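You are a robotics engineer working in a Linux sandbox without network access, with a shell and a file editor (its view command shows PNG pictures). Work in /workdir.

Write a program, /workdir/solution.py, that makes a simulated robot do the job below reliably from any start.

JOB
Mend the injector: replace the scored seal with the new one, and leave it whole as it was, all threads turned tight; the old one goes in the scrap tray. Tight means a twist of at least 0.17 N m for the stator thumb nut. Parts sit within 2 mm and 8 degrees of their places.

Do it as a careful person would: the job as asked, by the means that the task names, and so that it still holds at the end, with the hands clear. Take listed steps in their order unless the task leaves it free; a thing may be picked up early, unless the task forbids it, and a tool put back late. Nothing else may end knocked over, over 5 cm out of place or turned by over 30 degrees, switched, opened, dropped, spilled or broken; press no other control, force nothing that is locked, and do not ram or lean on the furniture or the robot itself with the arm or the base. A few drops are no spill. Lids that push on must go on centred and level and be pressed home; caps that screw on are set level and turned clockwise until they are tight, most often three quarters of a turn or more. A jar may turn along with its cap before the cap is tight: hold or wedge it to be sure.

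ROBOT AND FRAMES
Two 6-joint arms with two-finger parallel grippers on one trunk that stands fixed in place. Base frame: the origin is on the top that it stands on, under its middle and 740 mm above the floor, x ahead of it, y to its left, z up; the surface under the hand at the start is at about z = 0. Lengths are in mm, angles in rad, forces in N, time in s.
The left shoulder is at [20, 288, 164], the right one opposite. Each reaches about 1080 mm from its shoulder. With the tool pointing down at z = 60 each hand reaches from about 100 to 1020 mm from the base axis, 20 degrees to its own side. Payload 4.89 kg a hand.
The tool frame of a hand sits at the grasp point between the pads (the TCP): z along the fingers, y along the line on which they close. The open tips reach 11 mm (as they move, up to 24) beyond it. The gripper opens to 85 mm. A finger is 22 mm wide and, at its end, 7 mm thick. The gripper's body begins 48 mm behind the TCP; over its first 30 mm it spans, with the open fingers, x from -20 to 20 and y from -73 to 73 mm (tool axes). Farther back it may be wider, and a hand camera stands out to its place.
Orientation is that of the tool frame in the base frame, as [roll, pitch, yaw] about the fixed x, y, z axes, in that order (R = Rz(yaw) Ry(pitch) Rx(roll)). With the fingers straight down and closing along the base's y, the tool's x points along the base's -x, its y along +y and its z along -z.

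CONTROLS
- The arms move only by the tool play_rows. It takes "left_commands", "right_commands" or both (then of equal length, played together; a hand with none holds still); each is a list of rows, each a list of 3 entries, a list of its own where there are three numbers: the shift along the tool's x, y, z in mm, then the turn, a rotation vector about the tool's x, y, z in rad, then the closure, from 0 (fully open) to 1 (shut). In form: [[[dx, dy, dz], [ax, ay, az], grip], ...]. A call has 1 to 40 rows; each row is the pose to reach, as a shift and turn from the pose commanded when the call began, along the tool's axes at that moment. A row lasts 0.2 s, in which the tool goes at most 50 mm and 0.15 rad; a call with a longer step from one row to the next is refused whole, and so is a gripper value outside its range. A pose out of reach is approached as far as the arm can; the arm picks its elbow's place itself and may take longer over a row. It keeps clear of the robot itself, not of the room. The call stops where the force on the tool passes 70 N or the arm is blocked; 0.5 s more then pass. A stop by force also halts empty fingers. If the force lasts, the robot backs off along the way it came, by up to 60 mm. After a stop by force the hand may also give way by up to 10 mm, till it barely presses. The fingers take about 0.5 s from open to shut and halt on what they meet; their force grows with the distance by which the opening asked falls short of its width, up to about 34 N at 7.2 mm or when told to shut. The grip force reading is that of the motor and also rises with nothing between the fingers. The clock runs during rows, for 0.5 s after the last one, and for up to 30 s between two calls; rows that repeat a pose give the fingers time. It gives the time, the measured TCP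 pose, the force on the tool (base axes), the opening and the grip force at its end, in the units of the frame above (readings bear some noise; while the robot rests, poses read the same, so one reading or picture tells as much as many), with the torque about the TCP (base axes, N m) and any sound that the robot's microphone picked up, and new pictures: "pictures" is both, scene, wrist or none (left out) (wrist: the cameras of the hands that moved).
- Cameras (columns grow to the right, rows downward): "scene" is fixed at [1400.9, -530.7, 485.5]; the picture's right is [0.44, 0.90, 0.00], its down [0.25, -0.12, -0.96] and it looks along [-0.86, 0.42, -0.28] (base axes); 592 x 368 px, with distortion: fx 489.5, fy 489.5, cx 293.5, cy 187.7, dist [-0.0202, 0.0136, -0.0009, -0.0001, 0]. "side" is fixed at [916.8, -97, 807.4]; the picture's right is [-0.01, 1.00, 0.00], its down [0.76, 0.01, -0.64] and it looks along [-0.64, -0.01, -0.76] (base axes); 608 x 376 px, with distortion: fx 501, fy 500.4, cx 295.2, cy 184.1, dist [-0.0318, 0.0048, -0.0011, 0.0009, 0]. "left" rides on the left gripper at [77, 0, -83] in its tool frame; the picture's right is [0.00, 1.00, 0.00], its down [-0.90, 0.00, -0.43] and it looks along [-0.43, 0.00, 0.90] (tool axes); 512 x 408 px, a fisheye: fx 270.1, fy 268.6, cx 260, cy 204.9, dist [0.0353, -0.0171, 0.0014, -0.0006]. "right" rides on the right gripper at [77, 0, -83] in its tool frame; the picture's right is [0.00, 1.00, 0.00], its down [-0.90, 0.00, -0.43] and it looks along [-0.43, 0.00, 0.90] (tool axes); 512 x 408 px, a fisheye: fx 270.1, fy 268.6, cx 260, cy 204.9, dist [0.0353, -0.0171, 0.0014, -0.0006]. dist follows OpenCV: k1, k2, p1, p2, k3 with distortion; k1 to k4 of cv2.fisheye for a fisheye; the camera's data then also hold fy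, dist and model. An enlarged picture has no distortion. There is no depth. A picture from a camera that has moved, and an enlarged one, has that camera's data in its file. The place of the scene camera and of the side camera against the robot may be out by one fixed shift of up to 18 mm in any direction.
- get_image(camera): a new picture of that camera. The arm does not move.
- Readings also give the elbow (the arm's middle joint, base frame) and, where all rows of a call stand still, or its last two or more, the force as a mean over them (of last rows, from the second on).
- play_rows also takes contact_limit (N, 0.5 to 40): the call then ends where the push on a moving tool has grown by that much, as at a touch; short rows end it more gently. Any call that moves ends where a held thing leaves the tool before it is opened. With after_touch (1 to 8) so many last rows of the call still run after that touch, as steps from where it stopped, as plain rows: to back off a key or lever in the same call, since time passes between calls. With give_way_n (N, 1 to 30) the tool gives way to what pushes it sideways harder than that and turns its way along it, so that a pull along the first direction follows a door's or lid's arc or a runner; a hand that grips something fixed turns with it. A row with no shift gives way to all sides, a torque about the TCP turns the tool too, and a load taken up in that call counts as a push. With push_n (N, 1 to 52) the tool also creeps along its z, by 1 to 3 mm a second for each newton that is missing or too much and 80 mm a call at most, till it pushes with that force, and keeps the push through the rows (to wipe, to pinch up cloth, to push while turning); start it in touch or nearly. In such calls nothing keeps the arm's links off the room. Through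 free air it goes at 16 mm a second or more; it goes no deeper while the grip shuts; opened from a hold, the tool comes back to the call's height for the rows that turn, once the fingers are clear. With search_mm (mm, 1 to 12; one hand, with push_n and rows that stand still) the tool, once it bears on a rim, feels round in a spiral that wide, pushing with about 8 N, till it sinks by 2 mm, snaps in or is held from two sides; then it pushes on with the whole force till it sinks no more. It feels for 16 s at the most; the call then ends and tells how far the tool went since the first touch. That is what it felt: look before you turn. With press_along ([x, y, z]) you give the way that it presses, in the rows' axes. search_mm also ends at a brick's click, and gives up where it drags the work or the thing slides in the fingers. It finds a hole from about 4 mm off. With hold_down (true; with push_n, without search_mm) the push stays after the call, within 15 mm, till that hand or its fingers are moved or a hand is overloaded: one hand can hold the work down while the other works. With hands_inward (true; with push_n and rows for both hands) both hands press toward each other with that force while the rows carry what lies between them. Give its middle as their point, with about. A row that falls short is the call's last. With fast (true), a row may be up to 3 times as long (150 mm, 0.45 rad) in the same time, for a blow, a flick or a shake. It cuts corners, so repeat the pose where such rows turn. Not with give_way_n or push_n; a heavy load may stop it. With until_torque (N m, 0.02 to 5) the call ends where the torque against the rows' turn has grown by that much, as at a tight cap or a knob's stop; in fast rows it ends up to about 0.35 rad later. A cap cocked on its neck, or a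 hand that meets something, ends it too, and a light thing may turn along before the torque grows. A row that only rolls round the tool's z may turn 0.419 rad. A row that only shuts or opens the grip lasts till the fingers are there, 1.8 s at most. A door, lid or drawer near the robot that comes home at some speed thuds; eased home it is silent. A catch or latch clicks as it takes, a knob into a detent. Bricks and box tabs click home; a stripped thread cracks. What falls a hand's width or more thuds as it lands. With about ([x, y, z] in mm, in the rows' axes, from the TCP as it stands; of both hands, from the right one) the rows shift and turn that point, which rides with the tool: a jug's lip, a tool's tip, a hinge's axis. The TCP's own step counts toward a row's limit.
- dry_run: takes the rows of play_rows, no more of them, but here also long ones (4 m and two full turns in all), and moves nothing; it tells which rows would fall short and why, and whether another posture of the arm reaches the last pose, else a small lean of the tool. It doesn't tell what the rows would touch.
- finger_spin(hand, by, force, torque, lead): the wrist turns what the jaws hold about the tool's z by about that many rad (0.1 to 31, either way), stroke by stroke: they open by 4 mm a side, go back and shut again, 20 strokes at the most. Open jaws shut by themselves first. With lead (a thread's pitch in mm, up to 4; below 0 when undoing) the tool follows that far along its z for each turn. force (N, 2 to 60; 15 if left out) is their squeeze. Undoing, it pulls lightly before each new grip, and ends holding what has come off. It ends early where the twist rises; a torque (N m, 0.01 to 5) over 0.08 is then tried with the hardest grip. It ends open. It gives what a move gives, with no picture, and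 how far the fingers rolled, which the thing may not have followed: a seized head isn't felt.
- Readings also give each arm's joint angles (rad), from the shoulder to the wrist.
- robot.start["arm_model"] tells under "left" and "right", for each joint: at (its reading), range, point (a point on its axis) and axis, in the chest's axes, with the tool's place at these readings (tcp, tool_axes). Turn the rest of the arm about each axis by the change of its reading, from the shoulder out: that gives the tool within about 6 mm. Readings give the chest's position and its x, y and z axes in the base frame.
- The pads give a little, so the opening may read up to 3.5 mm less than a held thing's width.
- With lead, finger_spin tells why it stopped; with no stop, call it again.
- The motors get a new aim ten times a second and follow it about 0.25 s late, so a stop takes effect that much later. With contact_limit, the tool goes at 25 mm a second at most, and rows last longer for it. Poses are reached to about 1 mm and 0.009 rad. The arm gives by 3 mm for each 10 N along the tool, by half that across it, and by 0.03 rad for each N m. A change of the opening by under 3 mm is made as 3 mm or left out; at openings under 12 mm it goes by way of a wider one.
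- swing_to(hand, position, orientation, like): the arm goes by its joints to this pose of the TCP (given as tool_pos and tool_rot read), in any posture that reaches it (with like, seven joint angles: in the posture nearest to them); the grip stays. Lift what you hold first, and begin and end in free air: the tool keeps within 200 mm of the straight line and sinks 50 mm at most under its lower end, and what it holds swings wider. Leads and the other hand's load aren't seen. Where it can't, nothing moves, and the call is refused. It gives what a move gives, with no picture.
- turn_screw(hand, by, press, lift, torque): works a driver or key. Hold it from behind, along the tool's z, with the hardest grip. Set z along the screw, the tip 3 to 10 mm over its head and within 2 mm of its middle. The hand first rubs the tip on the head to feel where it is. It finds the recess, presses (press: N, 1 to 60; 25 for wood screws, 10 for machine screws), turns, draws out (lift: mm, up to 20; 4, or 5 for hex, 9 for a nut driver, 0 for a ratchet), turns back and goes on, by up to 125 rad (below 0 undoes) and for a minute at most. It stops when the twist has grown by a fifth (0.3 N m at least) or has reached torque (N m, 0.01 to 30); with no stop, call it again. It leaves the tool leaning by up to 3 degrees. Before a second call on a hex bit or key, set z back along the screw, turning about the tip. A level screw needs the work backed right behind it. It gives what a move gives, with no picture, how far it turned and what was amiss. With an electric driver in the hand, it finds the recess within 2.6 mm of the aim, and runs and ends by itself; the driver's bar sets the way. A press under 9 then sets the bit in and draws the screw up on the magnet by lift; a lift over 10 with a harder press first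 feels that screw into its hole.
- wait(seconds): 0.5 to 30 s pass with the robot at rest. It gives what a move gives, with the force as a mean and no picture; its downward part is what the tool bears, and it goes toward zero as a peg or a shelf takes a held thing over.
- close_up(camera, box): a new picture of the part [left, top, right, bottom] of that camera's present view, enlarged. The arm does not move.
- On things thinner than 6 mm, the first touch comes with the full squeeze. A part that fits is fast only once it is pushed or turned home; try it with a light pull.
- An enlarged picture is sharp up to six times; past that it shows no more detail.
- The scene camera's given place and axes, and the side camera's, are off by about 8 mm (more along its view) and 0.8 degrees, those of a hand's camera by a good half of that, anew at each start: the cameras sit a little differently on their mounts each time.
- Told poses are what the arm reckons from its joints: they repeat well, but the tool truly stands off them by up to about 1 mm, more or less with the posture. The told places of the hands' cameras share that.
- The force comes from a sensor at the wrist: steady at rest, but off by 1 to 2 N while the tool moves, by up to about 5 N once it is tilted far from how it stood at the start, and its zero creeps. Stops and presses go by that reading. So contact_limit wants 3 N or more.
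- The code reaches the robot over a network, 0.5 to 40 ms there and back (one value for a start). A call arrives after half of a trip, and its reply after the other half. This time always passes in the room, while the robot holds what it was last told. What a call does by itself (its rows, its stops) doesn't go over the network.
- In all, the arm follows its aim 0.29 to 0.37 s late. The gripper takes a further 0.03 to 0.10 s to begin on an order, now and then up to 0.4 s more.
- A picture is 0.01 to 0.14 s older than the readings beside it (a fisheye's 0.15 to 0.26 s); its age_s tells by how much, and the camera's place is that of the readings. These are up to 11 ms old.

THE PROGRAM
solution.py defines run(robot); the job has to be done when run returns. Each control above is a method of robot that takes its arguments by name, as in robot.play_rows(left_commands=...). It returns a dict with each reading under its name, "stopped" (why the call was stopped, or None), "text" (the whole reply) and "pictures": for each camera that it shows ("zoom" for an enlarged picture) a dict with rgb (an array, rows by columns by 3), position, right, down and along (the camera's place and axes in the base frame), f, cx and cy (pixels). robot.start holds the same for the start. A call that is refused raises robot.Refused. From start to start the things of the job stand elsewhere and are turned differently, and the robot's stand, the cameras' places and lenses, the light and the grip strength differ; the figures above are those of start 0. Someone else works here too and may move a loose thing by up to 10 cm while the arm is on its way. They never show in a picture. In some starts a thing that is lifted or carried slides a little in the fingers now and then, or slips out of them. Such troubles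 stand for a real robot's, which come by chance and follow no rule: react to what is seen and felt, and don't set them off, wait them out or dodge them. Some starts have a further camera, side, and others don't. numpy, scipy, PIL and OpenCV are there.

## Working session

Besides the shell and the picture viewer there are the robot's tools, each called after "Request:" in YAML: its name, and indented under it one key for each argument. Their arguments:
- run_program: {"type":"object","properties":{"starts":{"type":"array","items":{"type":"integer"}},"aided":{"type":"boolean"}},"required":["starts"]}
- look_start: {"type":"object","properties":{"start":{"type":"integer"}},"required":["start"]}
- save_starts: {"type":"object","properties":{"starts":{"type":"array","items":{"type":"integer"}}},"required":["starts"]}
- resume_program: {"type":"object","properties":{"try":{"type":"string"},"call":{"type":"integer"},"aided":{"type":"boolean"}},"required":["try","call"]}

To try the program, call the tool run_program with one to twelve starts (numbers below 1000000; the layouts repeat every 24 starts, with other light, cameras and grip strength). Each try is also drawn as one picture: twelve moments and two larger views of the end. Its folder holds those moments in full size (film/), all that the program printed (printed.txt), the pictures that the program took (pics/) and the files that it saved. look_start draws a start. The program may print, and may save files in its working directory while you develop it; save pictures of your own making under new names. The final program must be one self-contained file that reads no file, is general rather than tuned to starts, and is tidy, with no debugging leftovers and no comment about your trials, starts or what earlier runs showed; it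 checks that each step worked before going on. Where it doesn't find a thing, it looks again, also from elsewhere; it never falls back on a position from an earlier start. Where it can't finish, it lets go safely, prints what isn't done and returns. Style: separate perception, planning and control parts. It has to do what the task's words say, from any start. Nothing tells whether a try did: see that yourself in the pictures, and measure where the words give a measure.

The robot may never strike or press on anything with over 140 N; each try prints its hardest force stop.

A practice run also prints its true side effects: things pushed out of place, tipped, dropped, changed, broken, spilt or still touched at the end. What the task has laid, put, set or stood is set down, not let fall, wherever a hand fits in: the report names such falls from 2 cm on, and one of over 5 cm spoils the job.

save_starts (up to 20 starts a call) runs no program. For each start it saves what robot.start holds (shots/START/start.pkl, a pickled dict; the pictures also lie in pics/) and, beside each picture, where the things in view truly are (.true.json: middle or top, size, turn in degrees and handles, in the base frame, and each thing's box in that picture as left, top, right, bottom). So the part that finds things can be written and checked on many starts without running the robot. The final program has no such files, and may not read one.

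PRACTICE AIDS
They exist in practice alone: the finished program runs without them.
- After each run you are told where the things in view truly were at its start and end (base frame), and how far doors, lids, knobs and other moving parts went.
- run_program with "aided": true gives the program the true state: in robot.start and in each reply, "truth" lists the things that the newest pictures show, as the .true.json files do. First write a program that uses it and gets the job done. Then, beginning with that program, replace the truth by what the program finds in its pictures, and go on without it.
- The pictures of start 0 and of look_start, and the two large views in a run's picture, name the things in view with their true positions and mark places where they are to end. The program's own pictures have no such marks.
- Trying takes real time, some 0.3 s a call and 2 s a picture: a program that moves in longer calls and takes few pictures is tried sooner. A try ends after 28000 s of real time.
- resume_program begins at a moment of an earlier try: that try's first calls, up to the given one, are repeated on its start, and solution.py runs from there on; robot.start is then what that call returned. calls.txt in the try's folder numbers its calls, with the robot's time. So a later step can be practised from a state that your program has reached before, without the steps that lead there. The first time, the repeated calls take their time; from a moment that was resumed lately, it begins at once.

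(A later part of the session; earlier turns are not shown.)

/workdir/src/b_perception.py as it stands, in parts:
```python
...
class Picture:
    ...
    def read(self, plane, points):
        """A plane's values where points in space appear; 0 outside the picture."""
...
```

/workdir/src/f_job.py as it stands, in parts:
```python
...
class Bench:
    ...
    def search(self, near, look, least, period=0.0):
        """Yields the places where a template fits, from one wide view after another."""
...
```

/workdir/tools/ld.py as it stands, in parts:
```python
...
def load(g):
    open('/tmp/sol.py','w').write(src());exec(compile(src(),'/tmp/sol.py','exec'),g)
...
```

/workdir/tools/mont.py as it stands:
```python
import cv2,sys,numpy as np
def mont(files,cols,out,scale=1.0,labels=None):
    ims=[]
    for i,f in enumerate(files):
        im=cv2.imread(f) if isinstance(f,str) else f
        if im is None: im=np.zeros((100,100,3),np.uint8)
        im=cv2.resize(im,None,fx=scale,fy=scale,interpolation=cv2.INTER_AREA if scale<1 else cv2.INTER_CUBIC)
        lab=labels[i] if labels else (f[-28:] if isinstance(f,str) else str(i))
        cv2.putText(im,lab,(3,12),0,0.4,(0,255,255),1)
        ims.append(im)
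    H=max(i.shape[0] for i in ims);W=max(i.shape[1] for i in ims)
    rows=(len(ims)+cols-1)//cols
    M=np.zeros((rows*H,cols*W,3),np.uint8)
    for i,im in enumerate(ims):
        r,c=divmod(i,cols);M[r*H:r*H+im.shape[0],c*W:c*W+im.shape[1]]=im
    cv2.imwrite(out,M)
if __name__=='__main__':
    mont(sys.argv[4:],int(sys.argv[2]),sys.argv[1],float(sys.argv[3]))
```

```bash
cd /workdir && cut -c1-170 runs/017_start24/printed.txt | sed -n '231,330p'; grep -H "Trying" runs/017_start*/printed.txt; head -30 runs/017_start24/calls.txt
```

```text
#243 492 l wind<fit_nut [298.1, -127.4, 129.3] -39 F [-0.9, -4.1, 0.4] Tz 0.02 w 23.3 16.6 
#244 497 l wind<fit_nut [298.5, -127.3, 129.6] -69 F [-0.7, 0.0, 3.0] Tz 0.02 w 23.3 16.9 
#245 501 l wind<fit_nut [298.3, -127.4, 128.6] -39 F [0.0, -3.3, 0.6] Tz 0.01 w 23.3 16.6 
#246 506 l wind<fit_nut [298.6, -126.9, 128.7] -68 F [0.0, 1.0, 2.3] Tz -0.02 w 23.3 17.0 
#247 510 l wind<fit_nut [298.3, -127.2, 127.8] -39 F [-3.4, -1.9, 1.2] Tz 0.01 w 23.3 16.3 
#248 516 l wind<fit_nut [298.8, -127.4, 127.5] -69 F [0.1, 0.3, 0.6] Tz 0.01 w 23.3 17.4 
#249 521 l wind<fit_nut [298.6, -128.2, 127.1] 106 F [1.7, -0.4, 0.8] Tz -0.14 w 23.3 17.5 stopped in row 23 (left hand): the torque grew by the amount asked; the command
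#250 522 l jaws<tighten<fit_nut [298.6, -128.2, 127.1] 106 F [1.2, -0.1, 0.3] Tz -0.08 w 23.3 40.7 
#251 525 l wind<tighten<fit_nut [298.6, -128.1, 127.0] 96 F [0.3, 0.8, 0.8] Tz -0.13 w 23.3 41.0 stopped in row 8 (left hand): the torque grew by the amount asked; the co
#252 526 l wind<tighten<fit_nut [298.6, -128.1, 127.0] 94 F [-0.2, 0.3, 0.8] Tz -0.15 w 23.3 40.8 stopped in row 3 (left hand): the torque grew by the amount asked; the c
#253 528 l jaws<fit_nut [298.6, -128.1, 126.9] 95 F [-0.1, 0.1, 0.4] Tz 0.02 w 36.3 0.1 
#254 529 l move<withdraw<fit_nut [298.7, -128.1, 180.0] 95 F [-0.2, 0.5, 0.2] Tz 0.01 w 36.3 0.1 
#256 531 l move<travel<look_at<sight<pick<fit_nut [322.5, 15.4, 179.8] 95 F [-0.2, -0.8, 0.1] Tz 0.01 w 36.3 0.0 
#257 close_up close_view<look_at<sight<pick<fit_nut
   measure BORE_MARKS guess [320.15  59.93  -0.08] 30.0 -> [319.81  60.26  -0.08  30.  ] [0. 0.] fit 1.00
#259 533 l move<travel<close_on<pick<fit_nut [318.7, 59.9, 179.4] 94 F [-0.1, 0.5, 0.3] Tz 0.01 w 36.3 0.2 
#260 534 l move<settle<close_on<pick<fit_nut [318.4, 60.6, 57.5] 94 F [-0.5, 0.2, 0.6] Tz 0.01 w 36.3 0.0 
#261 536 l move<settle<close_on<pick<fit_nut [319.3, 60.3, 57.6] 94 F [-0.6, 0.4, 1.0] Tz 0.01 w 36.3 0.0 
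#262 537 l move<settle<close_on<pick<fit_nut [320.2, 60.1, 57.7] 94 F [-0.2, 0.7, 1.0] Tz 0.01 w 36.3 0.1 
#263 538 l feel<close_on<pick<fit_nut [319.9, 60.0, 42.1] 94 F [-0.2, 0.3, 1.1] Tz 0.01 w 36.3 0.1 
#264 540 l jaws<close_on<pick<fit_nut [320.0, 60.0, 42.2] 94 F [-0.2, 0.9, 1.4] Tz 0.01 w 24.1 40.8 
#265 541 l move<withdraw<pick<fit_nut [319.8, 60.3, 180.3] 94 F [0.0, 0.7, -0.9] Tz 0.0 w 24.1 40.6 
#267 544 l move<travel<look_at<sight_injector<fit_nut [322.3, -148.7, 179.7] 94 F [-0.1, 1.0, -0.6] Tz 0.0 w 24.1 40.8 
#268 close_up close_view<look_at<sight_injector<fit_nut
   measure PORT_MARKS guess [ 317.97 -103.95    2.49] 100.0 -> [ 317.91 -103.86    2.48  100.  ] [0. 0.] fit 1.00
#270 545 l move<travel<mate<fit_nut [349.4, -108.3, 179.8] 94 F [-1.2, 0.3, -0.1] Tz -0.01 w 24.1 40.3 
#271 546 l move<mate<fit_nut [349.5, -108.3, 158.2] 94 F [0.2, 0.3, 0.3] Tz 0.01 w 24.1 40.6 
#272 close_up close_view<check_grip<mate<fit_nut
   measure BORE_MARKS guess [ 349.31 -108.04   -0.08] 146.0 -> [ 349.7  -109.22   -0.08  145.29] [23. 12.] fit 1.00
   measure BORE_MARKS guess [ 349.31 -108.04   -0.08] 146.0 -> [ 349.63 -108.68   -0.08  146.  ] [0. 0.] fit 0.92
#273 548 l move<settle<mate<fit_nut [348.7, -107.6, 158.0] 94 F [-0.2, 0.6, 0.0] Tz 0.0 w 24.1 40.1 
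#274 549 l move<settle<mate<fit_nut [348.7, -107.6, 158.0] 94 F [-0.5, 0.4, 0.0] Tz 0.0 w 24.1 40.4 
#275 550 l move<settle<mate<fit_nut [347.8, -107.2, 157.8] 94 F [-0.1, 0.5, 0.3] Tz 0.0 w 24.1 40.8 
#276 554 l feel<mate<fit_nut [346.9, -107.7, 132.4] 94 F [-0.5, 0.5, 1.3] Tz 0.01 w 24.1 40.1 stopped in row 15 (left hand): the force on the tool changed by as much as w
#277 555 l jaws<release<fit_nut [346.9, -107.7, 132.3] 94 F [-0.4, 0.7, 0.8] Tz 0.01 w 35.9 0.1 
#278 559 l wind<fit_nut [346.6, -107.5, 132.2] -63 F [-4.2, 1.8, 2.6] Tz -0.02 w 23.7 21.4 
#279 563 l wind<fit_nut [347.0, -108.0, 131.3] -33 F [-1.5, -3.5, 0.6] Tz 0.02 w 23.3 19.4 
#280 568 l wind<fit_nut [346.7, -107.4, 131.6] -63 F [-4.1, 1.9, 2.9] Tz -0.01 w 23.3 16.8 
#281 572 l wind<fit_nut [346.5, -107.7, 130.7] -33 F [-3.1, -1.6, 1.6] Tz 0.02 w 23.3 16.6 
#282 577 l wind<fit_nut [347.0, -107.7, 130.8] -63 F [-1.9, -2.4, 1.9] Tz -0.01 w 23.3 16.5 
#283 582 l wind<fit_nut [346.4, -108.0, 129.8] -33 F [-0.2, -4.0, 0.5] Tz 0.01 w 23.3 17.0 
#284 587 l wind<fit_nut [346.7, -107.5, 129.8] -63 F [-2.7, 2.2, 2.4] Tz -0.01 w 23.3 16.9 
#285 591 l wind<fit_nut [346.4, -107.6, 128.7] -33 F [-2.7, -1.7, 0.9] Tz 0.01 w 23.3 16.4 
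#286 596 l wind<fit_nut [346.9, -107.6, 128.8] -63 F [-1.5, 1.5, 2.4] Tz -0.01 w 23.3 16.9 
#287 600 l wind<fit_nut [346.7, -107.8, 127.9] -33 F [-3.5, -2.3, 1.1] Tz 0.03 w 23.3 16.5 
#288 605 l wind<fit_nut [347.0, -107.9, 128.0] -63 F [-1.8, -2.4, 3.0] Tz 0.0 w 23.3 17.3 
#289 609 l wind<fit_nut [346.7, -108.1, 126.8] -33 F [-1.2, -3.5, 0.6] Tz 0.04 w 23.3 16.7 
#290 614 l wind<fit_nut [346.7, -107.7, 127.3] -63 F [-3.9, -1.4, 2.9] Tz 0.0 w 23.3 16.9 
#291 619 l wind<fit_nut [347.1, -108.5, 126.7] 106 F [-0.4, 1.0, 0.2] Tz -0.16 w 23.3 16.8 stopped in row 24 (left hand): the torque grew by the amount asked; the command
#292 620 l jaws<tighten<fit_nut [347.1, -108.5, 126.7] 107 F [0.3, 0.6, -0.5] Tz -0.03 w 23.3 40.7 
#293 623 l wind<tighten<fit_nut [347.1, -108.6, 126.7] 97 F [0.7, 0.4, 0.7] Tz -0.16 w 23.3 40.8 stopped in row 8 (left hand): the torque grew by the amount asked; the co
#294 624 l wind<tighten<fit_nut [347.1, -108.6, 126.7] 96 F [0.3, 1.1, -0.1] Tz -0.16 w 23.3 41.2 stopped in row 3 (left hand): the torque grew by the amount asked; the c
#295 625 l jaws<fit_nut [347.1, -108.6, 126.6] 96 F [0.5, 0.8, -0.3] Tz 0.02 w 36.3 0.0 
#296 627 l move<withdraw<fit_nut [346.9, -108.7, 180.0] 96 F [0.0, 0.6, 0.2] Tz 0.0 w 36.3 0.1 
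#298 628 l move<travel<look_at<sight<pick<fit_nut [484.4, -123.5, 180.3] 96 F [0.0, 0.3, 0.2] Tz 0.01 w 36.3 0.0 
#299 close_up close_view<look_at<sight<pick<fit_nut
   measure BORE_MARKS guess [479.83 -80.11  -0.09] 30.0 -> [479.63 -80.38  -0.09  30.  ] [0. 0.] fit 1.00
#301 630 l move<travel<close_on<pick<fit_nut [479.1, -79.4, 179.6] 93 F [-0.3, 0.1, 0.2] Tz 0.02 w 36.3 0.1 
#302 632 l move<settle<close_on<pick<fit_nut [479.3, -79.8, 57.8] 93 F [0.3, 0.3, 0.7] Tz 0.03 w 36.3 0.1 
#303 633 l move<settle<close_on<pick<fit_nut [479.3, -79.8, 58.1] 93 F [0.3, 0.3, 0.7] Tz 0.04 w 36.3 0.0 
#304 634 l move<settle<close_on<pick<fit_nut [479.3, -79.8, 58.1] 93 F [0.2, 0.1, 0.8] Tz 0.03 w 36.3 0.1 
#305 636 l feel<close_on<pick<fit_nut [480.1, -80.2, 42.3] 93 F [0.0, 0.7, 0.7] Tz 0.03 w 36.3 0.1 
#306 637 l jaws<close_on<pick<fit_nut [479.9, -80.2, 42.4] 93 F [0.7, 0.1, 0.6] Tz 0.03 w 24.1 41.1 
#307 639 l move<withdraw<pick<fit_nut [479.6, -79.6, 180.2] 93 F [-0.4, 0.6, -0.3] Tz -0.01 w 24.1 40.6 
#309 641 l move<travel<look_at<sight_injector<fit_nut [320.3, -149.9, 179.9] 93 F [0.5, 1.0, -0.6] Tz 0.03 w 24.1 40.5 
#310 close_up close_view<look_at<sight_injector<fit_nut
   measure PORT_MARKS guess [ 317.91 -103.86    2.48] 100.0 -> [ 318.18 -103.95    2.49  100.  ] [0. 0.] fit 1.00
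#312 643 l move<travel<mate<fit_nut [307.0, -77.4, 179.6] 93 F [0.6, 0.6, 0.0] Tz 0.0 w 24.1 40.8 
#313 644 l move<mate<fit_nut [306.6, -77.4, 158.2] 93 F [-0.2, 1.0, -0.1] Tz 0.02 w 24.1 40.6 
#314 close_up close_view<check_grip<mate<fit_nut
   measure BORE_MARKS guess [306.33 -77.58  -0.09] 145.8 -> [307.18 -77.81  -0.09 145.47] [20.  0.] fit 1.00
   measure BORE_MARKS guess [306.33 -77.58  -0.09] 145.8 -> [307.15 -77.56  -0.09 145.8 ] [0. 0.] fit 0.92
#315 645 l move<settle<mate<fit_nut [306.6, -77.4, 158.2] 93 F [-0.2, 1.2, 0.0] Tz 0.02 w 24.1 40.8 
#316 646 l move<settle<mate<fit_nut [305.9, -77.0, 158.0] 93 F [0.3, 0.9, 0.0] Tz 0.01 w 24.1 40.1 
#317 648 l move<settle<mate<fit_nut [306.2, -76.0, 158.8] 93 F [0.3, 0.7, -0.5] Tz 0.02 w 24.1 41.0 
#318 651 l feel<mate<fit_nut [306.0, -76.0, 132.6] 93 F [-0.4, -0.3, 0.7] Tz 0.01 w 24.1 40.6 stopped in row 15 (left hand): the force on the tool changed by as much as w
#319 652 l jaws<release<fit_nut [306.0, -76.0, 132.6] 93 F [-0.5, 0.1, 0.3] Tz 0.01 w 35.9 0.1 
#320 656 l wind<fit_nut [306.0, -76.0, 132.5] -64 F [-0.4, 1.6, 3.1] Tz 0.0 w 23.7 20.6 
#321 660 l wind<fit_nut [306.1, -76.4, 131.4] -34 F [-0.1, -3.5, -0.2] Tz 0.01 w 23.3 19.5 
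#322 666 l wind<fit_nut [305.8, -75.9, 131.4] -64 F [-0.7, 1.0, 3.0] Tz 0.01 w 23.3 16.7 
#323 670 l wind<fit_nut [305.7, -76.0, 130.6] -34 F [-0.6, -2.9, 0.2] Tz 0.03 w 23.3 16.4 
#324 675 l wind<fit_nut [305.9, -75.9, 130.5] -64 F [0.3, 0.4, 0.0] Tz 0.02 w 23.3 16.5 
#325 678 l wind<fit_nut [305.8, -76.0, 129.7] -34 F [-0.5, -3.1, 0.3] Tz 0.04 w 23.3 16.5 
#326 683 l wind<fit_nut [306.0, -76.0, 129.7] -64 F [-0.1, 0.2, -0.3] Tz 0.0 w 23.3 16.6 
#327 689 l wind<fit_nut [305.9, -76.0, 128.6] -34 F [-0.5, -3.0, 0.2] Tz 0.04 w 23.3 16.8 
#328 694 l wind<fit_nut [305.9, -75.6, 129.0] -64 F [-1.0, 0.3, 2.1] Tz 0.0 w 23.3 16.6 
#329 697 l wind<fit_nut [305.6, -75.8, 127.9] -34 F [-3.5, -1.5, 1.0] Tz 0.03 w 23.3 17.2 
#330 703 l wind<fit_nut [305.8, -76.1, 128.5] -64 F [-0.9, 0.9, 2.9] Tz -0.01 w 23.3 16.5 
#331 707 l wind<fit_nut [305.8, -76.2, 127.6] -34 F [-0.3, -3.8, 0.1] Tz 0.03 w 23.3 16.8 
#332 712 l wind<fit_nut [305.7, -75.7, 126.9] -64 F [0.1, -0.4, 0.2] Tz 0.01 w 23.3 16.5 
#333 717 l wind<fit_nut [306.1, -76.6, 126.4] 104 F [-0.2, 1.2, 1.0] Tz -0.17 w 23.3 17.2 stopped in row 24 (left hand): the torque grew by the amount asked; the commande
#334 718 l jaws<tighten<fit_nut [306.2, -76.6, 126.4] 105 F [-0.5, 0.2, 0.5] Tz -0.11 w 23.3 40.9 
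#335 721 l wind<tighten<fit_nut [306.1, -76.6, 126.4] 97 F [0.3, -0.3, -0.1] Tz -0.15 w 23.3 40.8 stopped in row 6 (left hand): the torque grew by the amount asked; the c
#336 722 l wind<tighten<fit_nut [306.1, -76.6, 126.4] 96 F [-0.5, -0.1, 0.4] Tz -0.2 w 23.3 41.1 stopped in row 3 (left hand): the torque grew by the amount asked; the co
#337 723 l jaws<fit_nut [306.1, -76.6, 126.3] 96 F [0.1, 0.0, 0.4] Tz 0.0 w 36.3 0.2 
#338 725 l move<withdraw<fit_nut [305.9, -76.4, 179.9] 96 F [-0.2, -0.1, -1.0] Tz 0.0 w 36.3 0.0 
#340 726 l move<travel<look_at<sight_injector<inspect [322.6, -149.0, 179.9] 96 F [0.1, 0.8, 0.3] Tz 0.01 w 36.3 0.0 
#341 close_up close_view<look_at<sight_injector<inspect
   measure PORT_MARKS guess [ 318.18 -103.95    2.49] 100.0 -> [ 317.79 -103.66    2.48  100.  ] [0. 0.] fit 1.00
#343 728 l move<travel<look_at<inspect [317.7, -104.0, 179.7] 96 F [0.0, 0.2, 0.1] Tz -0.01 w 36.3 0.0 
runs/017_start24/printed.txt:Trying again: nut 1 isn't down on the stator.
runs/017_start27/printed.txt:Trying again: nut 3 isn't down on the stator.
runs/017_start44/printed.txt:Trying again: the stator has slid in the fingers.
1 8.7 s play_rows
2 10.4 s play_rows
3 17.2 s play_rows
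4 17.2 s get_image
5 17.3 s get_image
6 21.5 s play_rows
7 22.7 s play_rows
8 22.8 s dry_run
9 25.6 s play_rows
10 25.6 s close_up
11 25.9 s dry_run
12 27.7 s play_rows
13 27.8 s close_up
14 28.0 s dry_run
15 31.8 s play_rows
16 31.9 s close_up
17 32.1 s dry_run
18 35.9 s play_rows
19 35.9 s close_up
20 36.2 s dry_run
21 40.1 s play_rows
22 40.1 s close_up
23 40.3 s dry_run
24 42.0 s play_rows
25 42.0 s close_up
26 42.1 s dry_run
27 43.5 s play_rows
28 45.0 s play_rows
29 46.3 s play_rows
30 47.5 s play_rows
```

```bash
cd /workdir && for s in 27 35 44; do echo == $s; grep -E "calibrate \[|feel<mate|tighten|BODY_M|check_grip" -A0 runs/017_start$s/printed.txt | cut -c1-150; done
```

```text
== 27
   calibrate [-0.89  3.41 -6.56  2.26 -3.82 -1.13] [176.62 -43.9    5.27] 0.07563733953723913
--
   measure BODY_MARKS guess [176.46 -43.93   5.27] 0.0 -> [176.75 -43.89   5.27   0.  ] [0. 0.] fit 0.54
--
   measure BODY_MARKS guess [176.75 -43.89   5.27] 0.0 -> [176.27 -43.15   5.27   0.  ] [0. 0.] fit 0.49
--
#160 close_up close_view<check_grip<mate<fit_new_seal
--
#162 366 l feel<mate<fit_new_seal [177.5, -43.2, 94.1] -148 F [1.4, 0.8, 1.5] Tz 0.0 w 31.9 40.3 stopped in row 27 (left hand): the force on the tool 
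--
   measure BODY_MARKS guess [176.27 -43.15   5.27] 0.0 -> [176.06 -44.26   5.27   0.  ] [0. 0.] fit 0.46
--
#190 close_up close_view<check_grip<mate<fit_stator
--
#193 407 l feel<mate<fit_stator [177.8, -43.6, 110.5] -148 F [1.6, 0.3, -3.9] Tz -0.01 w 33.9 41.7 stopped in row 31 (left hand): the force on the too
--
#214 close_up close_view<check_grip<mate<fit_nut
--
#217 431 l feel<mate<fit_nut [200.6, -30.8, 140.9] -145 F [1.6, 1.2, 0.9] Tz 0.01 w 23.5 41.2 stopped in row 11 (left hand): the force on the tool cha
--
#222 438 l feel<mate<fit_nut [202.4, -30.6, 141.0] -145 F [0.3, 1.2, 0.9] Tz 0.01 w 23.5 41.0 stopped in row 5 (left hand): the force on the tool chan
--
#225 444 l feel<mate<fit_nut [201.9, -28.4, 132.9] -145 F [0.9, 1.1, 0.1] Tz 0.01 w 23.5 41.0 stopped in row 9 (left hand): the force on the tool chan
--
#241 510 l jaws<tighten<fit_nut [201.9, -28.1, 127.0] 97 F [-0.4, 0.0, 0.9] Tz 0.01 w 23.2 43.2 
#242 516 l wind<tighten<fit_nut [202.0, -27.9, 126.9] 79 F [0.9, 0.4, 1.4] Tz -0.1 w 23.2 43.2 stopped in row 12 (left hand): the torque grew by the a
#243 517 l wind<tighten<fit_nut [202.0, -27.9, 126.9] 79 F [0.9, 0.9, 0.9] Tz -0.15 w 23.2 43.2 stopped in row 3 (left hand): the torque grew by the a
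--
#262 close_up close_view<check_grip<mate<fit_nut
--
#266 543 l feel<mate<fit_nut [150.4, -28.4, 132.6] 77 F [0.0, 0.2, 1.2] Tz 0.0 w 23.2 40.4 stopped in row 15 (left hand): the force on the tool change
--
#282 610 l jaws<tighten<fit_nut [150.0, -30.2, 126.2] 106 F [-0.2, 4.8, 1.7] Tz -0.04 w 23.2 42.6 
#283 614 l wind<tighten<fit_nut [150.0, -30.3, 126.2] 97 F [0.9, -0.2, 1.5] Tz -0.11 w 23.2 43.1 stopped in row 7 (left hand): the torque grew by the 
#284 615 l wind<tighten<fit_nut [150.0, -30.3, 126.2] 96 F [0.8, 0.0, 1.1] Tz -0.23 w 23.2 42.9 stopped in row 3 (left hand): the torque grew by the a
--
#303 close_up close_view<check_grip<mate<fit_nut
--
#307 640 l feel<mate<fit_nut [177.1, -73.0, 132.9] 103 F [1.8, 0.0, 1.0] Tz 0.02 w 23.2 40.3 stopped in row 15 (left hand): the force on the tool chan
--
#323 709 l jaws<tighten<fit_nut [177.2, -74.5, 127.1] 97 F [-0.4, 0.6, 1.8] Tz -0.05 w 23.2 42.6 
#324 712 l wind<tighten<fit_nut [177.2, -74.5, 127.1] 90 F [0.9, 1.0, 0.7] Tz -0.14 w 23.2 43.5 stopped in row 6 (left hand): the torque grew by the a
#325 713 l wind<tighten<fit_nut [177.2, -74.5, 127.1] 88 F [1.2, -0.1, 0.7] Tz -0.16 w 23.2 43.2 stopped in row 3 (left hand): the torque grew by the 
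== 35
   calibrate [ 1.58  3.4   0.06  0.03 -1.03 -0.37] [173.13 179.34   4.11] 0.09272401191218645
--
   measure BODY_MARKS guess [173.37 179.24   4.11] 0.0 -> [173.11 178.64   4.11   0.  ] [0. 0.] fit 0.65
--
   measure BODY_MARKS guess [173.11 178.64   4.11] 0.0 -> [172.72 178.58   4.11   0.  ] [0. 0.] fit 0.64
--
#161 close_up close_view<check_grip<mate<fit_new_seal
--
#164 380 r feel<mate<fit_new_seal [170.7, 178.0, 93.5] 25 F [0.5, 0.2, 0.2] Tz 0.0 w 32.0 36.6 stopped in row 27 (right hand): the force on the tool c
--
   measure BODY_MARKS guess [172.72 178.58   4.11] 0.0 -> [173.52 178.93   4.11   0.  ] [0. 0.] fit 0.48
--
#190 close_up close_view<check_grip<mate<fit_stator
--
#194 421 r feel<mate<fit_stator [171.5, 178.3, 110.4] 25 F [-0.4, -0.3, -5.7] Tz 0.0 w 33.5 39.1 stopped in row 30 (right hand): the force on the tool
--
#215 close_up close_view<check_grip<mate<fit_nut
--
#217 446 r feel<mate<fit_nut [198.4, 162.4, 132.8] 21 F [-0.2, -0.2, 0.4] Tz 0.0 w 23.5 39.5 stopped in row 15 (right hand): the force on the tool cha
--
#233 515 r jaws<tighten<fit_nut [198.6, 162.4, 127.1] -131 F [0.4, -0.3, -0.4] Tz 0.01 w 23.2 40.2 
#234 518 r wind<tighten<fit_nut [198.6, 162.4, 127.1] -139 F [0.0, 0.0, -0.3] Tz -0.24 w 23.2 40.0 stopped in row 7 (right hand): the torque grew by t
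#235 519 r wind<tighten<fit_nut [198.6, 162.4, 127.1] -140 F [0.1, -0.3, 0.1] Tz -0.26 w 23.2 40.6 stopped in row 3 (right hand): the torque grew by t
--
#255 close_up close_view<check_grip<mate<fit_nut
--
#259 546 r feel<mate<fit_nut [176.2, 209.5, 132.6] -139 F [0.1, -0.8, 0.2] Tz 0.0 w 23.5 38.9 stopped in row 15 (right hand): the force on the tool ch
--
#275 617 r jaws<tighten<fit_nut [176.0, 209.1, 127.1] -126 F [-0.2, 0.5, -0.3] Tz -0.05 w 23.2 39.9 
#276 618 r wind<tighten<fit_nut [176.0, 209.1, 127.1] -130 F [0.5, 0.0, -0.2] Tz -0.19 w 23.2 40.7 stopped in row 3 (right hand): the torque grew by t
--
#296 close_up close_view<check_grip<mate<fit_nut
--
#300 646 r feel<mate<fit_nut [146.5, 166.3, 132.6] -143 F [-0.2, -0.5, 0.3] Tz 0.0 w 24.0 39.9 stopped in row 15 (right hand): the force on the tool c
--
#316 715 r jaws<tighten<fit_nut [146.3, 166.1, 126.6] -131 F [-0.3, -0.9, 0.5] Tz -0.07 w 23.2 39.8 
#317 718 r wind<tighten<fit_nut [146.3, 166.1, 126.6] -137 F [0.6, 1.2, 0.0] Tz -0.12 w 23.2 40.1 stopped in row 5 (right hand): the torque grew by th
== 44
   calibrate [ 3.58 -1.73  0.7   6.    2.05  7.17] [ 279.24 -122.85    4.82] 0.11290466664161657
--
   measure BODY_MARKS guess [ 279.19 -123.26    4.82] 0.0 -> [ 278.61 -121.69    4.82    0.  ] [0. 0.] fit 0.80
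--
   measure BODY_MARKS guess [ 278.61 -121.69    4.82] 0.0 -> [ 278.25 -122.81    4.81    0.  ] [0. 0.] fit 0.72
--
#159 close_up close_view<check_grip<mate<fit_new_seal
--
#161 361 r feel<mate<fit_new_seal [281.3, -122.3, 93.9] 6 F [0.2, 0.3, -0.1] Tz 0.0 w 32.0 31.0 stopped in row 27 (right hand): the force on the tool 
--
   measure BODY_MARKS guess [ 278.25 -122.81    4.81] 0.0 -> [ 279.25 -122.99    4.81    0.  ] [0. 0.] fit 0.62
--
#189 close_up close_view<check_grip<mate<fit_stator
--
   measure BODY_MARKS guess [ 279.25 -122.99    4.81] 0.0 -> [ 278.82 -122.98    4.81    0.  ] [0. 0.] fit 0.57
--
#212 close_up close_view<check_grip<mate<fit_stator
--
#216 426 r feel<mate<fit_stator [280.9, -122.0, 109.5] 6 F [0.1, 0.0, -4.6] Tz 0.0 w 34.0 34.5 stopped in row 30 (right hand): the force on the tool c
--
#238 close_up close_view<check_grip<mate<fit_nut
--
#240 451 r feel<mate<fit_nut [309.9, -118.8, 138.8] -10 F [-0.4, -0.3, 0.8] Tz 0.01 w 23.1 31.4 stopped in row 12 (right hand): the force on the tool 
--
#244 457 r feel<mate<fit_nut [310.9, -119.2, 139.1] -10 F [-1.2, 0.0, 0.7] Tz 0.0 w 23.1 31.7 stopped in row 5 (right hand): the force on the tool cha
--
#248 462 r feel<mate<fit_nut [310.2, -118.6, 139.3] -10 F [-1.2, -1.0, 0.6] Tz 0.01 w 23.1 31.5 stopped in row 5 (right hand): the force on the tool c
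--
#252 468 r feel<mate<fit_nut [310.0, -118.1, 139.5] -10 F [-0.1, -0.7, 0.4] Tz -0.01 w 23.1 31.3 stopped in row 5 (right hand): the force on the tool 
--
#257 476 r feel<mate<fit_nut [309.4, -119.8, 132.0] -10 F [0.3, 0.5, -2.4] Tz 0.0 w 23.1 31.8 stopped in row 8 (right hand): the force on the tool cha
--
#273 542 r jaws<tighten<fit_nut [309.1, -119.5, 126.7] -162 F [-0.8, -0.6, 0.3] Tz 0.02 w 23.1 33.7 
#274 547 r wind<tighten<fit_nut [309.2, -119.6, 126.7] -179 F [-1.0, 0.2, 0.3] Tz -0.19 w 23.1 33.3 stopped in row 12 (right hand): the torque grew by
#275 548 r wind<tighten<fit_nut [309.2, -119.6, 126.7] -180 F [-1.2, 0.0, 0.7] Tz -0.15 w 23.1 33.9 stopped in row 3 (right hand): the torque grew by 
--
#295 close_up close_view<check_grip<mate<fit_nut
--
#298 574 r feel<mate<fit_nut [261.6, -98.2, 133.2] -179 F [-0.6, -0.2, 0.8] Tz 0.01 w 24.1 32.5 stopped in row 15 (right hand): the force on the tool 
--
#314 643 r jaws<tighten<fit_nut [261.4, -98.3, 127.1] -164 F [-0.9, -1.0, 0.7] Tz -0.09 w 23.1 33.7 
#315 648 r wind<tighten<fit_nut [261.2, -98.3, 127.1] -177 F [-1.4, -0.4, 1.0] Tz -0.12 w 23.1 33.5 stopped in row 9 (right hand): the torque grew by 
#316 648 r wind<tighten<fit_nut [261.2, -98.3, 127.1] -178 F [-0.9, 0.3, 0.1] Tz -0.2 w 23.1 33.7 stopped in row 3 (right hand): the torque grew by th
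--
#336 close_up close_view<check_grip<mate<fit_nut
--
#340 674 r feel<mate<fit_nut [267.9, -149.1, 139.4] -178 F [-0.8, -0.6, 0.7] Tz 0.0 w 24.1 32.7 stopped in row 11 (right hand): the force on the tool 
--
#344 680 r feel<mate<fit_nut [268.7, -149.7, 139.3] -178 F [-0.7, -0.1, -0.6] Tz -0.02 w 24.1 33.7 stopped in row 5 (right hand): the force on the too
--
#347 685 r feel<mate<fit_nut [268.6, -148.8, 139.4] -178 F [-0.9, 0.0, 0.2] Tz -0.01 w 24.1 33.0 stopped in row 5 (right hand): the force on the tool 
--
#351 691 r feel<mate<fit_nut [267.8, -148.7, 139.4] -178 F [0.6, -1.6, 0.0] Tz -0.02 w 24.1 33.0 stopped in row 5 (right hand): the force on the tool 
--
#354 696 r feel<mate<fit_nut [266.8, -150.0, 132.6] -178 F [-0.4, -0.1, 0.2] Tz -0.01 w 24.1 32.7 stopped in row 8 (right hand): the force on the tool
--
#370 765 r jaws<tighten<fit_nut [266.4, -150.2, 126.6] -166 F [-0.7, 1.0, -0.2] Tz 0.07 w 23.1 33.4 
#371 767 r wind<tighten<fit_nut [266.4, -150.2, 126.6] -173 F [-1.5, 0.3, 0.8] Tz -0.14 w 23.1 33.7 stopped in row 5 (right hand): the torque grew by 
#372 768 r wind<tighten<fit_nut [266.3, -150.2, 126.6] -174 F [-0.5, 0.3, -0.1] Tz -0.2 w 23.1 34.0 stopped in row 3 (right hand): the torque grew by 
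```

```bash
cd /workdir && cat tools/ld.py; grep -A3 -E "check_grip<mate<fit_(stator|nut)" runs/017_start44/printed.txt | cut -c1-170; grep -B12 -A22 "Trying" runs/017_start44/printed.txt | cut -c1-170; nproc; free -g
```

```text
import pickle,glob,json,numpy as np,sys
sys.path.insert(0,'/workdir/tools')
def survey(s):
    return pickle.load(open(f'/workdir/data/survey{s}.pkl','rb'))
def src():
    return ''.join(open(f).read() for f in sorted(glob.glob('/workdir/src/*.py')))
def load(g):
    open('/tmp/sol.py','w').write(src());exec(compile(src(),'/tmp/sol.py','exec'),g)
np.set_printoptions(precision=2,suppress=True,linewidth=170)
from mont import mont
#189 close_up close_view<check_grip<mate<fit_stator
   measure PORT_MARKS guess [ 279.34 -123.12    4.82] 154.5 -> [ 278.69 -122.94    4.82  150.31] [4. 2.] fit 1.00
Trying again: the stator has slid in the fingers.
#190 392 r feel<recover [281.6, -122.5, 180.3] 6 F [-0.6, 0.3, -5.8] Tz -0.03 w 34.0 33.5 
--
#212 close_up close_view<check_grip<mate<fit_stator
   measure PORT_MARKS guess [ 278.43 -122.78    4.82] 154.1 -> [ 278.23 -123.34    4.82  153.96] [-0.  3.] fit 1.00
#213 417 r move<settle<mate<fit_stator [280.6, -122.7, 163.8] 6 F [-0.3, 0.3, -4.6] Tz 0.01 w 34.0 34.5 
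#214 418 r move<settle<mate<fit_stator [281.7, -122.3, 163.3] 6 F [-0.3, 0.0, -4.6] Tz 0.01 w 34.0 34.2 
--
#238 close_up close_view<check_grip<mate<fit_nut
   measure BORE_MARKS guess [ 309.47 -118.65   -0.44] 146.0 -> [ 309.9  -118.45   -0.44  146.45] [-10. -23.] fit 1.00
   measure BORE_MARKS guess [ 309.47 -118.65   -0.44] 146.0 -> [ 309.51 -118.35   -0.44  146.  ] [0. 0.] fit 1.00
#239 448 r move<settle<mate<fit_nut [310.0, -118.4, 158.2] -10 F [-0.4, -0.2, 0.3] Tz -0.01 w 23.1 31.8 
--
#295 close_up close_view<check_grip<mate<fit_nut
   measure BORE_MARKS guess [260.72 -97.17  -0.06] 145.9 -> [260.5  -96.8   -0.06 145.92] [-3.  2.] fit 1.00
   measure BORE_MARKS guess [260.72 -97.17  -0.06] 145.9 -> [260.51 -96.79  -0.06 145.9 ] [0. 0.] fit 1.00
#296 569 r move<settle<mate<fit_nut [260.9, -97.1, 158.8] -179 F [-0.3, -0.1, 0.4] Tz 0.01 w 24.1 33.4 
--
#336 close_up close_view<check_grip<mate<fit_nut
   measure BORE_MARKS guess [ 267.85 -150.44    0.1 ] 146.4 -> [ 267.81 -149.95    0.1   146.05] [-2.  2.] fit 1.00
   measure BORE_MARKS guess [ 267.85 -150.44    0.1 ] 146.4 -> [ 267.53 -149.94    0.1   146.4 ] [0. 0.] fit 1.00
#337 669 r move<settle<mate<fit_nut [268.8, -151.0, 158.5] -178 F [-0.5, 0.3, -0.4] Tz -0.01 w 24.1 32.7 
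#178 380 r move<settle<close_on<pick<fit_stator [282.1, -301.9, 66.4] -19 F [-1.1, 0.4, 0.2] Tz -0.01 w 41.6 0.0 
#179 381 r move<settle<close_on<pick<fit_stator [281.9, -301.0, 66.3] -19 F [-0.7, 0.1, -0.2] Tz 0.0 w 41.6 0.0 
#180 383 r feel<close_on<pick<fit_stator [281.9, -300.9, 48.6] -19 F [-0.3, -0.2, 0.5] Tz 0.0 w 41.6 0.1 
#181 384 r jaws<close_on<pick<fit_stator [281.9, -300.9, 48.7] -19 F [-0.7, -0.4, 1.3] Tz -0.03 w 34.0 33.2 
#182 386 r move<withdraw<pick<fit_stator [281.2, -301.2, 179.6] -19 F [-1.0, 0.2, -4.9] Tz -0.02 w 34.0 34.1 
#184 388 r move<travel<look_at<sight_injector<fit_stator [233.4, -127.1, 179.8] 6 F [-0.6, -0.2, -4.9] Tz 0.01 w 34.0 33.5 
#185 close_up close_view<look_at<sight_injector<fit_stator
   measure BODY_MARKS guess [ 278.25 -122.81    4.81] 0.0 -> [ 279.25 -122.99    4.81    0.  ] [0. 0.] fit 0.62
#187 390 r move<travel<mate<fit_stator [281.7, -122.6, 179.7] 6 F [-0.9, 0.2, -4.9] Tz -0.01 w 34.0 33.5 
#188 391 r move<mate<fit_stator [281.7, -122.5, 165.2] 6 F [-0.5, 0.0, -4.6] Tz 0.01 w 34.0 33.1 
#189 close_up close_view<check_grip<mate<fit_stator
   measure PORT_MARKS guess [ 279.34 -123.12    4.82] 154.5 -> [ 278.69 -122.94    4.82  150.31] [4. 2.] fit 1.00
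Trying again: the stator has slid in the fingers.
#190 392 r feel<recover [281.6, -122.5, 180.3] 6 F [-0.6, 0.3, -5.8] Tz -0.03 w 34.0 33.5 
#192 395 r move<travel<lower<set_aside<recover [281.6, -300.4, 180.3] -19 F [-0.3, 0.4, -5.4] Tz -0.01 w 34.0 33.2 
#193 396 r move<lower<set_aside<recover [282.5, -300.2, 61.3] -19 F [-0.5, -0.3, -4.7] Tz -0.01 w 34.0 33.6 
#194 399 r feel<lower<set_aside<recover [281.9, -300.2, 52.8] -19 F [-0.5, 0.0, -4.9] Tz 0.0 w 34.0 33.5 stopped in row 8 (right hand): the force on the tool changed by a
#195 400 r jaws<release<lower<set_aside<recover [282.0, -300.2, 52.9] -19 F [-0.6, -0.2, 0.1] Tz 0.0 w 42.2 0.1 
#196 402 r move<withdraw<lower<set_aside<recover [281.5, -300.1, 179.6] -19 F [-0.6, 0.0, -0.3] Tz -0.01 w 42.2 0.1 
#198 403 r move<travel<look_at<sight<pick<fit_stator [236.7, -285.3, 179.4] -19 F [-0.1, 0.0, 0.2] Tz -0.01 w 42.2 0.1 
#199 close_up close_view<look_at<sight<pick<fit_stator
   measure STATOR_MARKS guess [ 279.5  -299.78    4.38] 38.0 -> [ 279.5  -299.58    4.39   38.  ] [0. 0.] fit 1.00
#201 405 r move<travel<close_on<pick<fit_stator [281.9, -299.9, 179.5] -19 F [-0.7, 0.1, 0.2] Tz -0.01 w 42.2 0.1 
#202 406 r move<settle<close_on<pick<fit_stator [281.7, -300.1, 65.8] -19 F [-0.4, 0.0, 0.3] Tz 0.01 w 42.2 0.1 
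#203 408 r feel<close_on<pick<fit_stator [281.6, -300.3, 47.7] -19 F [-0.5, -0.2, 0.3] Tz 0.0 w 42.2 0.1 
#204 409 r jaws<close_on<pick<fit_stator [281.5, -300.4, 47.7] -19 F [-0.6, -0.9, 0.2] Tz -0.03 w 34.0 35.4 
#205 411 r move<withdraw<pick<fit_stator [281.5, -300.4, 179.4] -19 F [-0.4, 0.2, -5.5] Tz -0.01 w 34.0 34.5 
#207 413 r move<travel<look_at<sight_injector<fit_stator [233.9, -127.1, 179.7] 6 F [-0.4, -0.4, -5.3] Tz -0.01 w 34.0 34.5 
#208 close_up close_view<look_at<sight_injector<fit_stator
   measure BODY_MARKS guess [ 279.25 -122.99    4.81] 0.0 -> [ 278.82 -122.98    4.81    0.  ] [0. 0.] fit 0.57
#210 415 r move<travel<mate<fit_stator [281.0, -122.6, 179.7] 6 F [-0.9, 0.2, -5.4] Tz 0.01 w 34.0 34.7 
#211 416 r move<mate<fit_stator [280.6, -122.7, 163.8] 6 F [-0.4, -0.1, -4.5] Tz 0.01 w 34.0 34.7 
#212 close_up close_view<check_grip<mate<fit_stator
   measure PORT_MARKS guess [ 278.43 -122.78    4.82] 154.1 -> [ 278.23 -123.34    4.82  153.96] [-0.  3.] fit 1.00
#213 417 r move<settle<mate<fit_stator [280.6, -122.7, 163.8] 6 F [-0.3, 0.3, -4.6] Tz 0.01 w 34.0 34.5 
2
               total        used        free      shared  buff/cache   available
Mem:               3           0           3           0           0           3
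Swap:              0           0           0
```

```bash
cd /workdir && cat >> tools/ld.py <<'E'
import cv2,re
def shot(run,n):
    p=pickle.load(open(f'/workdir/runs/{run}/p{n:03d}.pkl','rb')); p['rgb']=cv2.imdecode(p['rgb'],1); return p
def log(run): return open(f'/workdir/runs/{run}/printed.txt').read().split('\n')
def nums(s): return [float(x) for x in re.findall(r'-?\d+\.?\d*(?:e-?\d+)?',s)]
def mount_of(run):
    l=[l for l in log(run) if l.startswith('   calibrate')]; return np.array(nums(l[-1])[:6]) if l else np.zeros(6)
def shots(run,pat):
    "(n, following measure lines) of pictures whose stack matches"
    L=log(run); out=[]
    for i,l in enumerate(L):
        m=re.match(r'#(\d+) (close_up|get_image) (.*)',l)
        if m:
            ms=[]; j=i+1
            while j<len(L) and L[j].startswith('   '): ms.append(L[j]); j+=1
            if re.search(pat,l+' '.join(ms)): out.append((int(m.group(1)),ms))
    return out
E
cat tools/mont.py; cat > /tmp/v.py <<'E'
import sys; sys.path.insert(0,'/workdir/tools')
from ld import *
ims=[];lab=[]
for r in ['017_start24','017_start27','017_start35','017_start44']:
    for n,ms in shots(r,'BODY_M')[:3]:
        ims.append(shot(r,n)['rgb']); lab.append(f'{r} {n}')
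mont(ims,4,'/workdir/view/a.png',0.75,lab)
E
python3 /tmp/v.py
```

```text
import cv2,sys,numpy as np
def mont(files,cols,out,scale=1.0,labels=None):
    ims=[]
    for i,f in enumerate(files):
        im=cv2.imread(f) if isinstance(f,str) else f
        if im is None: im=np.zeros((100,100,3),np.uint8)
        im=cv2.resize(im,None,fx=scale,fy=scale,interpolation=cv2.INTER_AREA if scale<1 else cv2.INTER_CUBIC)
        lab=labels[i] if labels else (f[-28:] if isinstance(f,str) else str(i))
        cv2.putText(im,lab,(3,12),0,0.4,(0,255,255),1)
        ims.append(im)
    H=max(i.shape[0] for i in ims);W=max(i.shape[1] for i in ims)
    rows=(len(ims)+cols-1)//cols
    M=np.zeros((rows*H,cols*W,3),np.uint8)
    for i,im in enumerate(ims):
        r,c=divmod(i,cols);M[r*H:r*H+im.shape[0],c*W:c*W+im.shape[1]]=im
    cv2.imwrite(out,M)
if __name__=='__main__':
    mont(sys.argv[4:],int(sys.argv[2]),sys.argv[1],float(sys.argv[3]))
```

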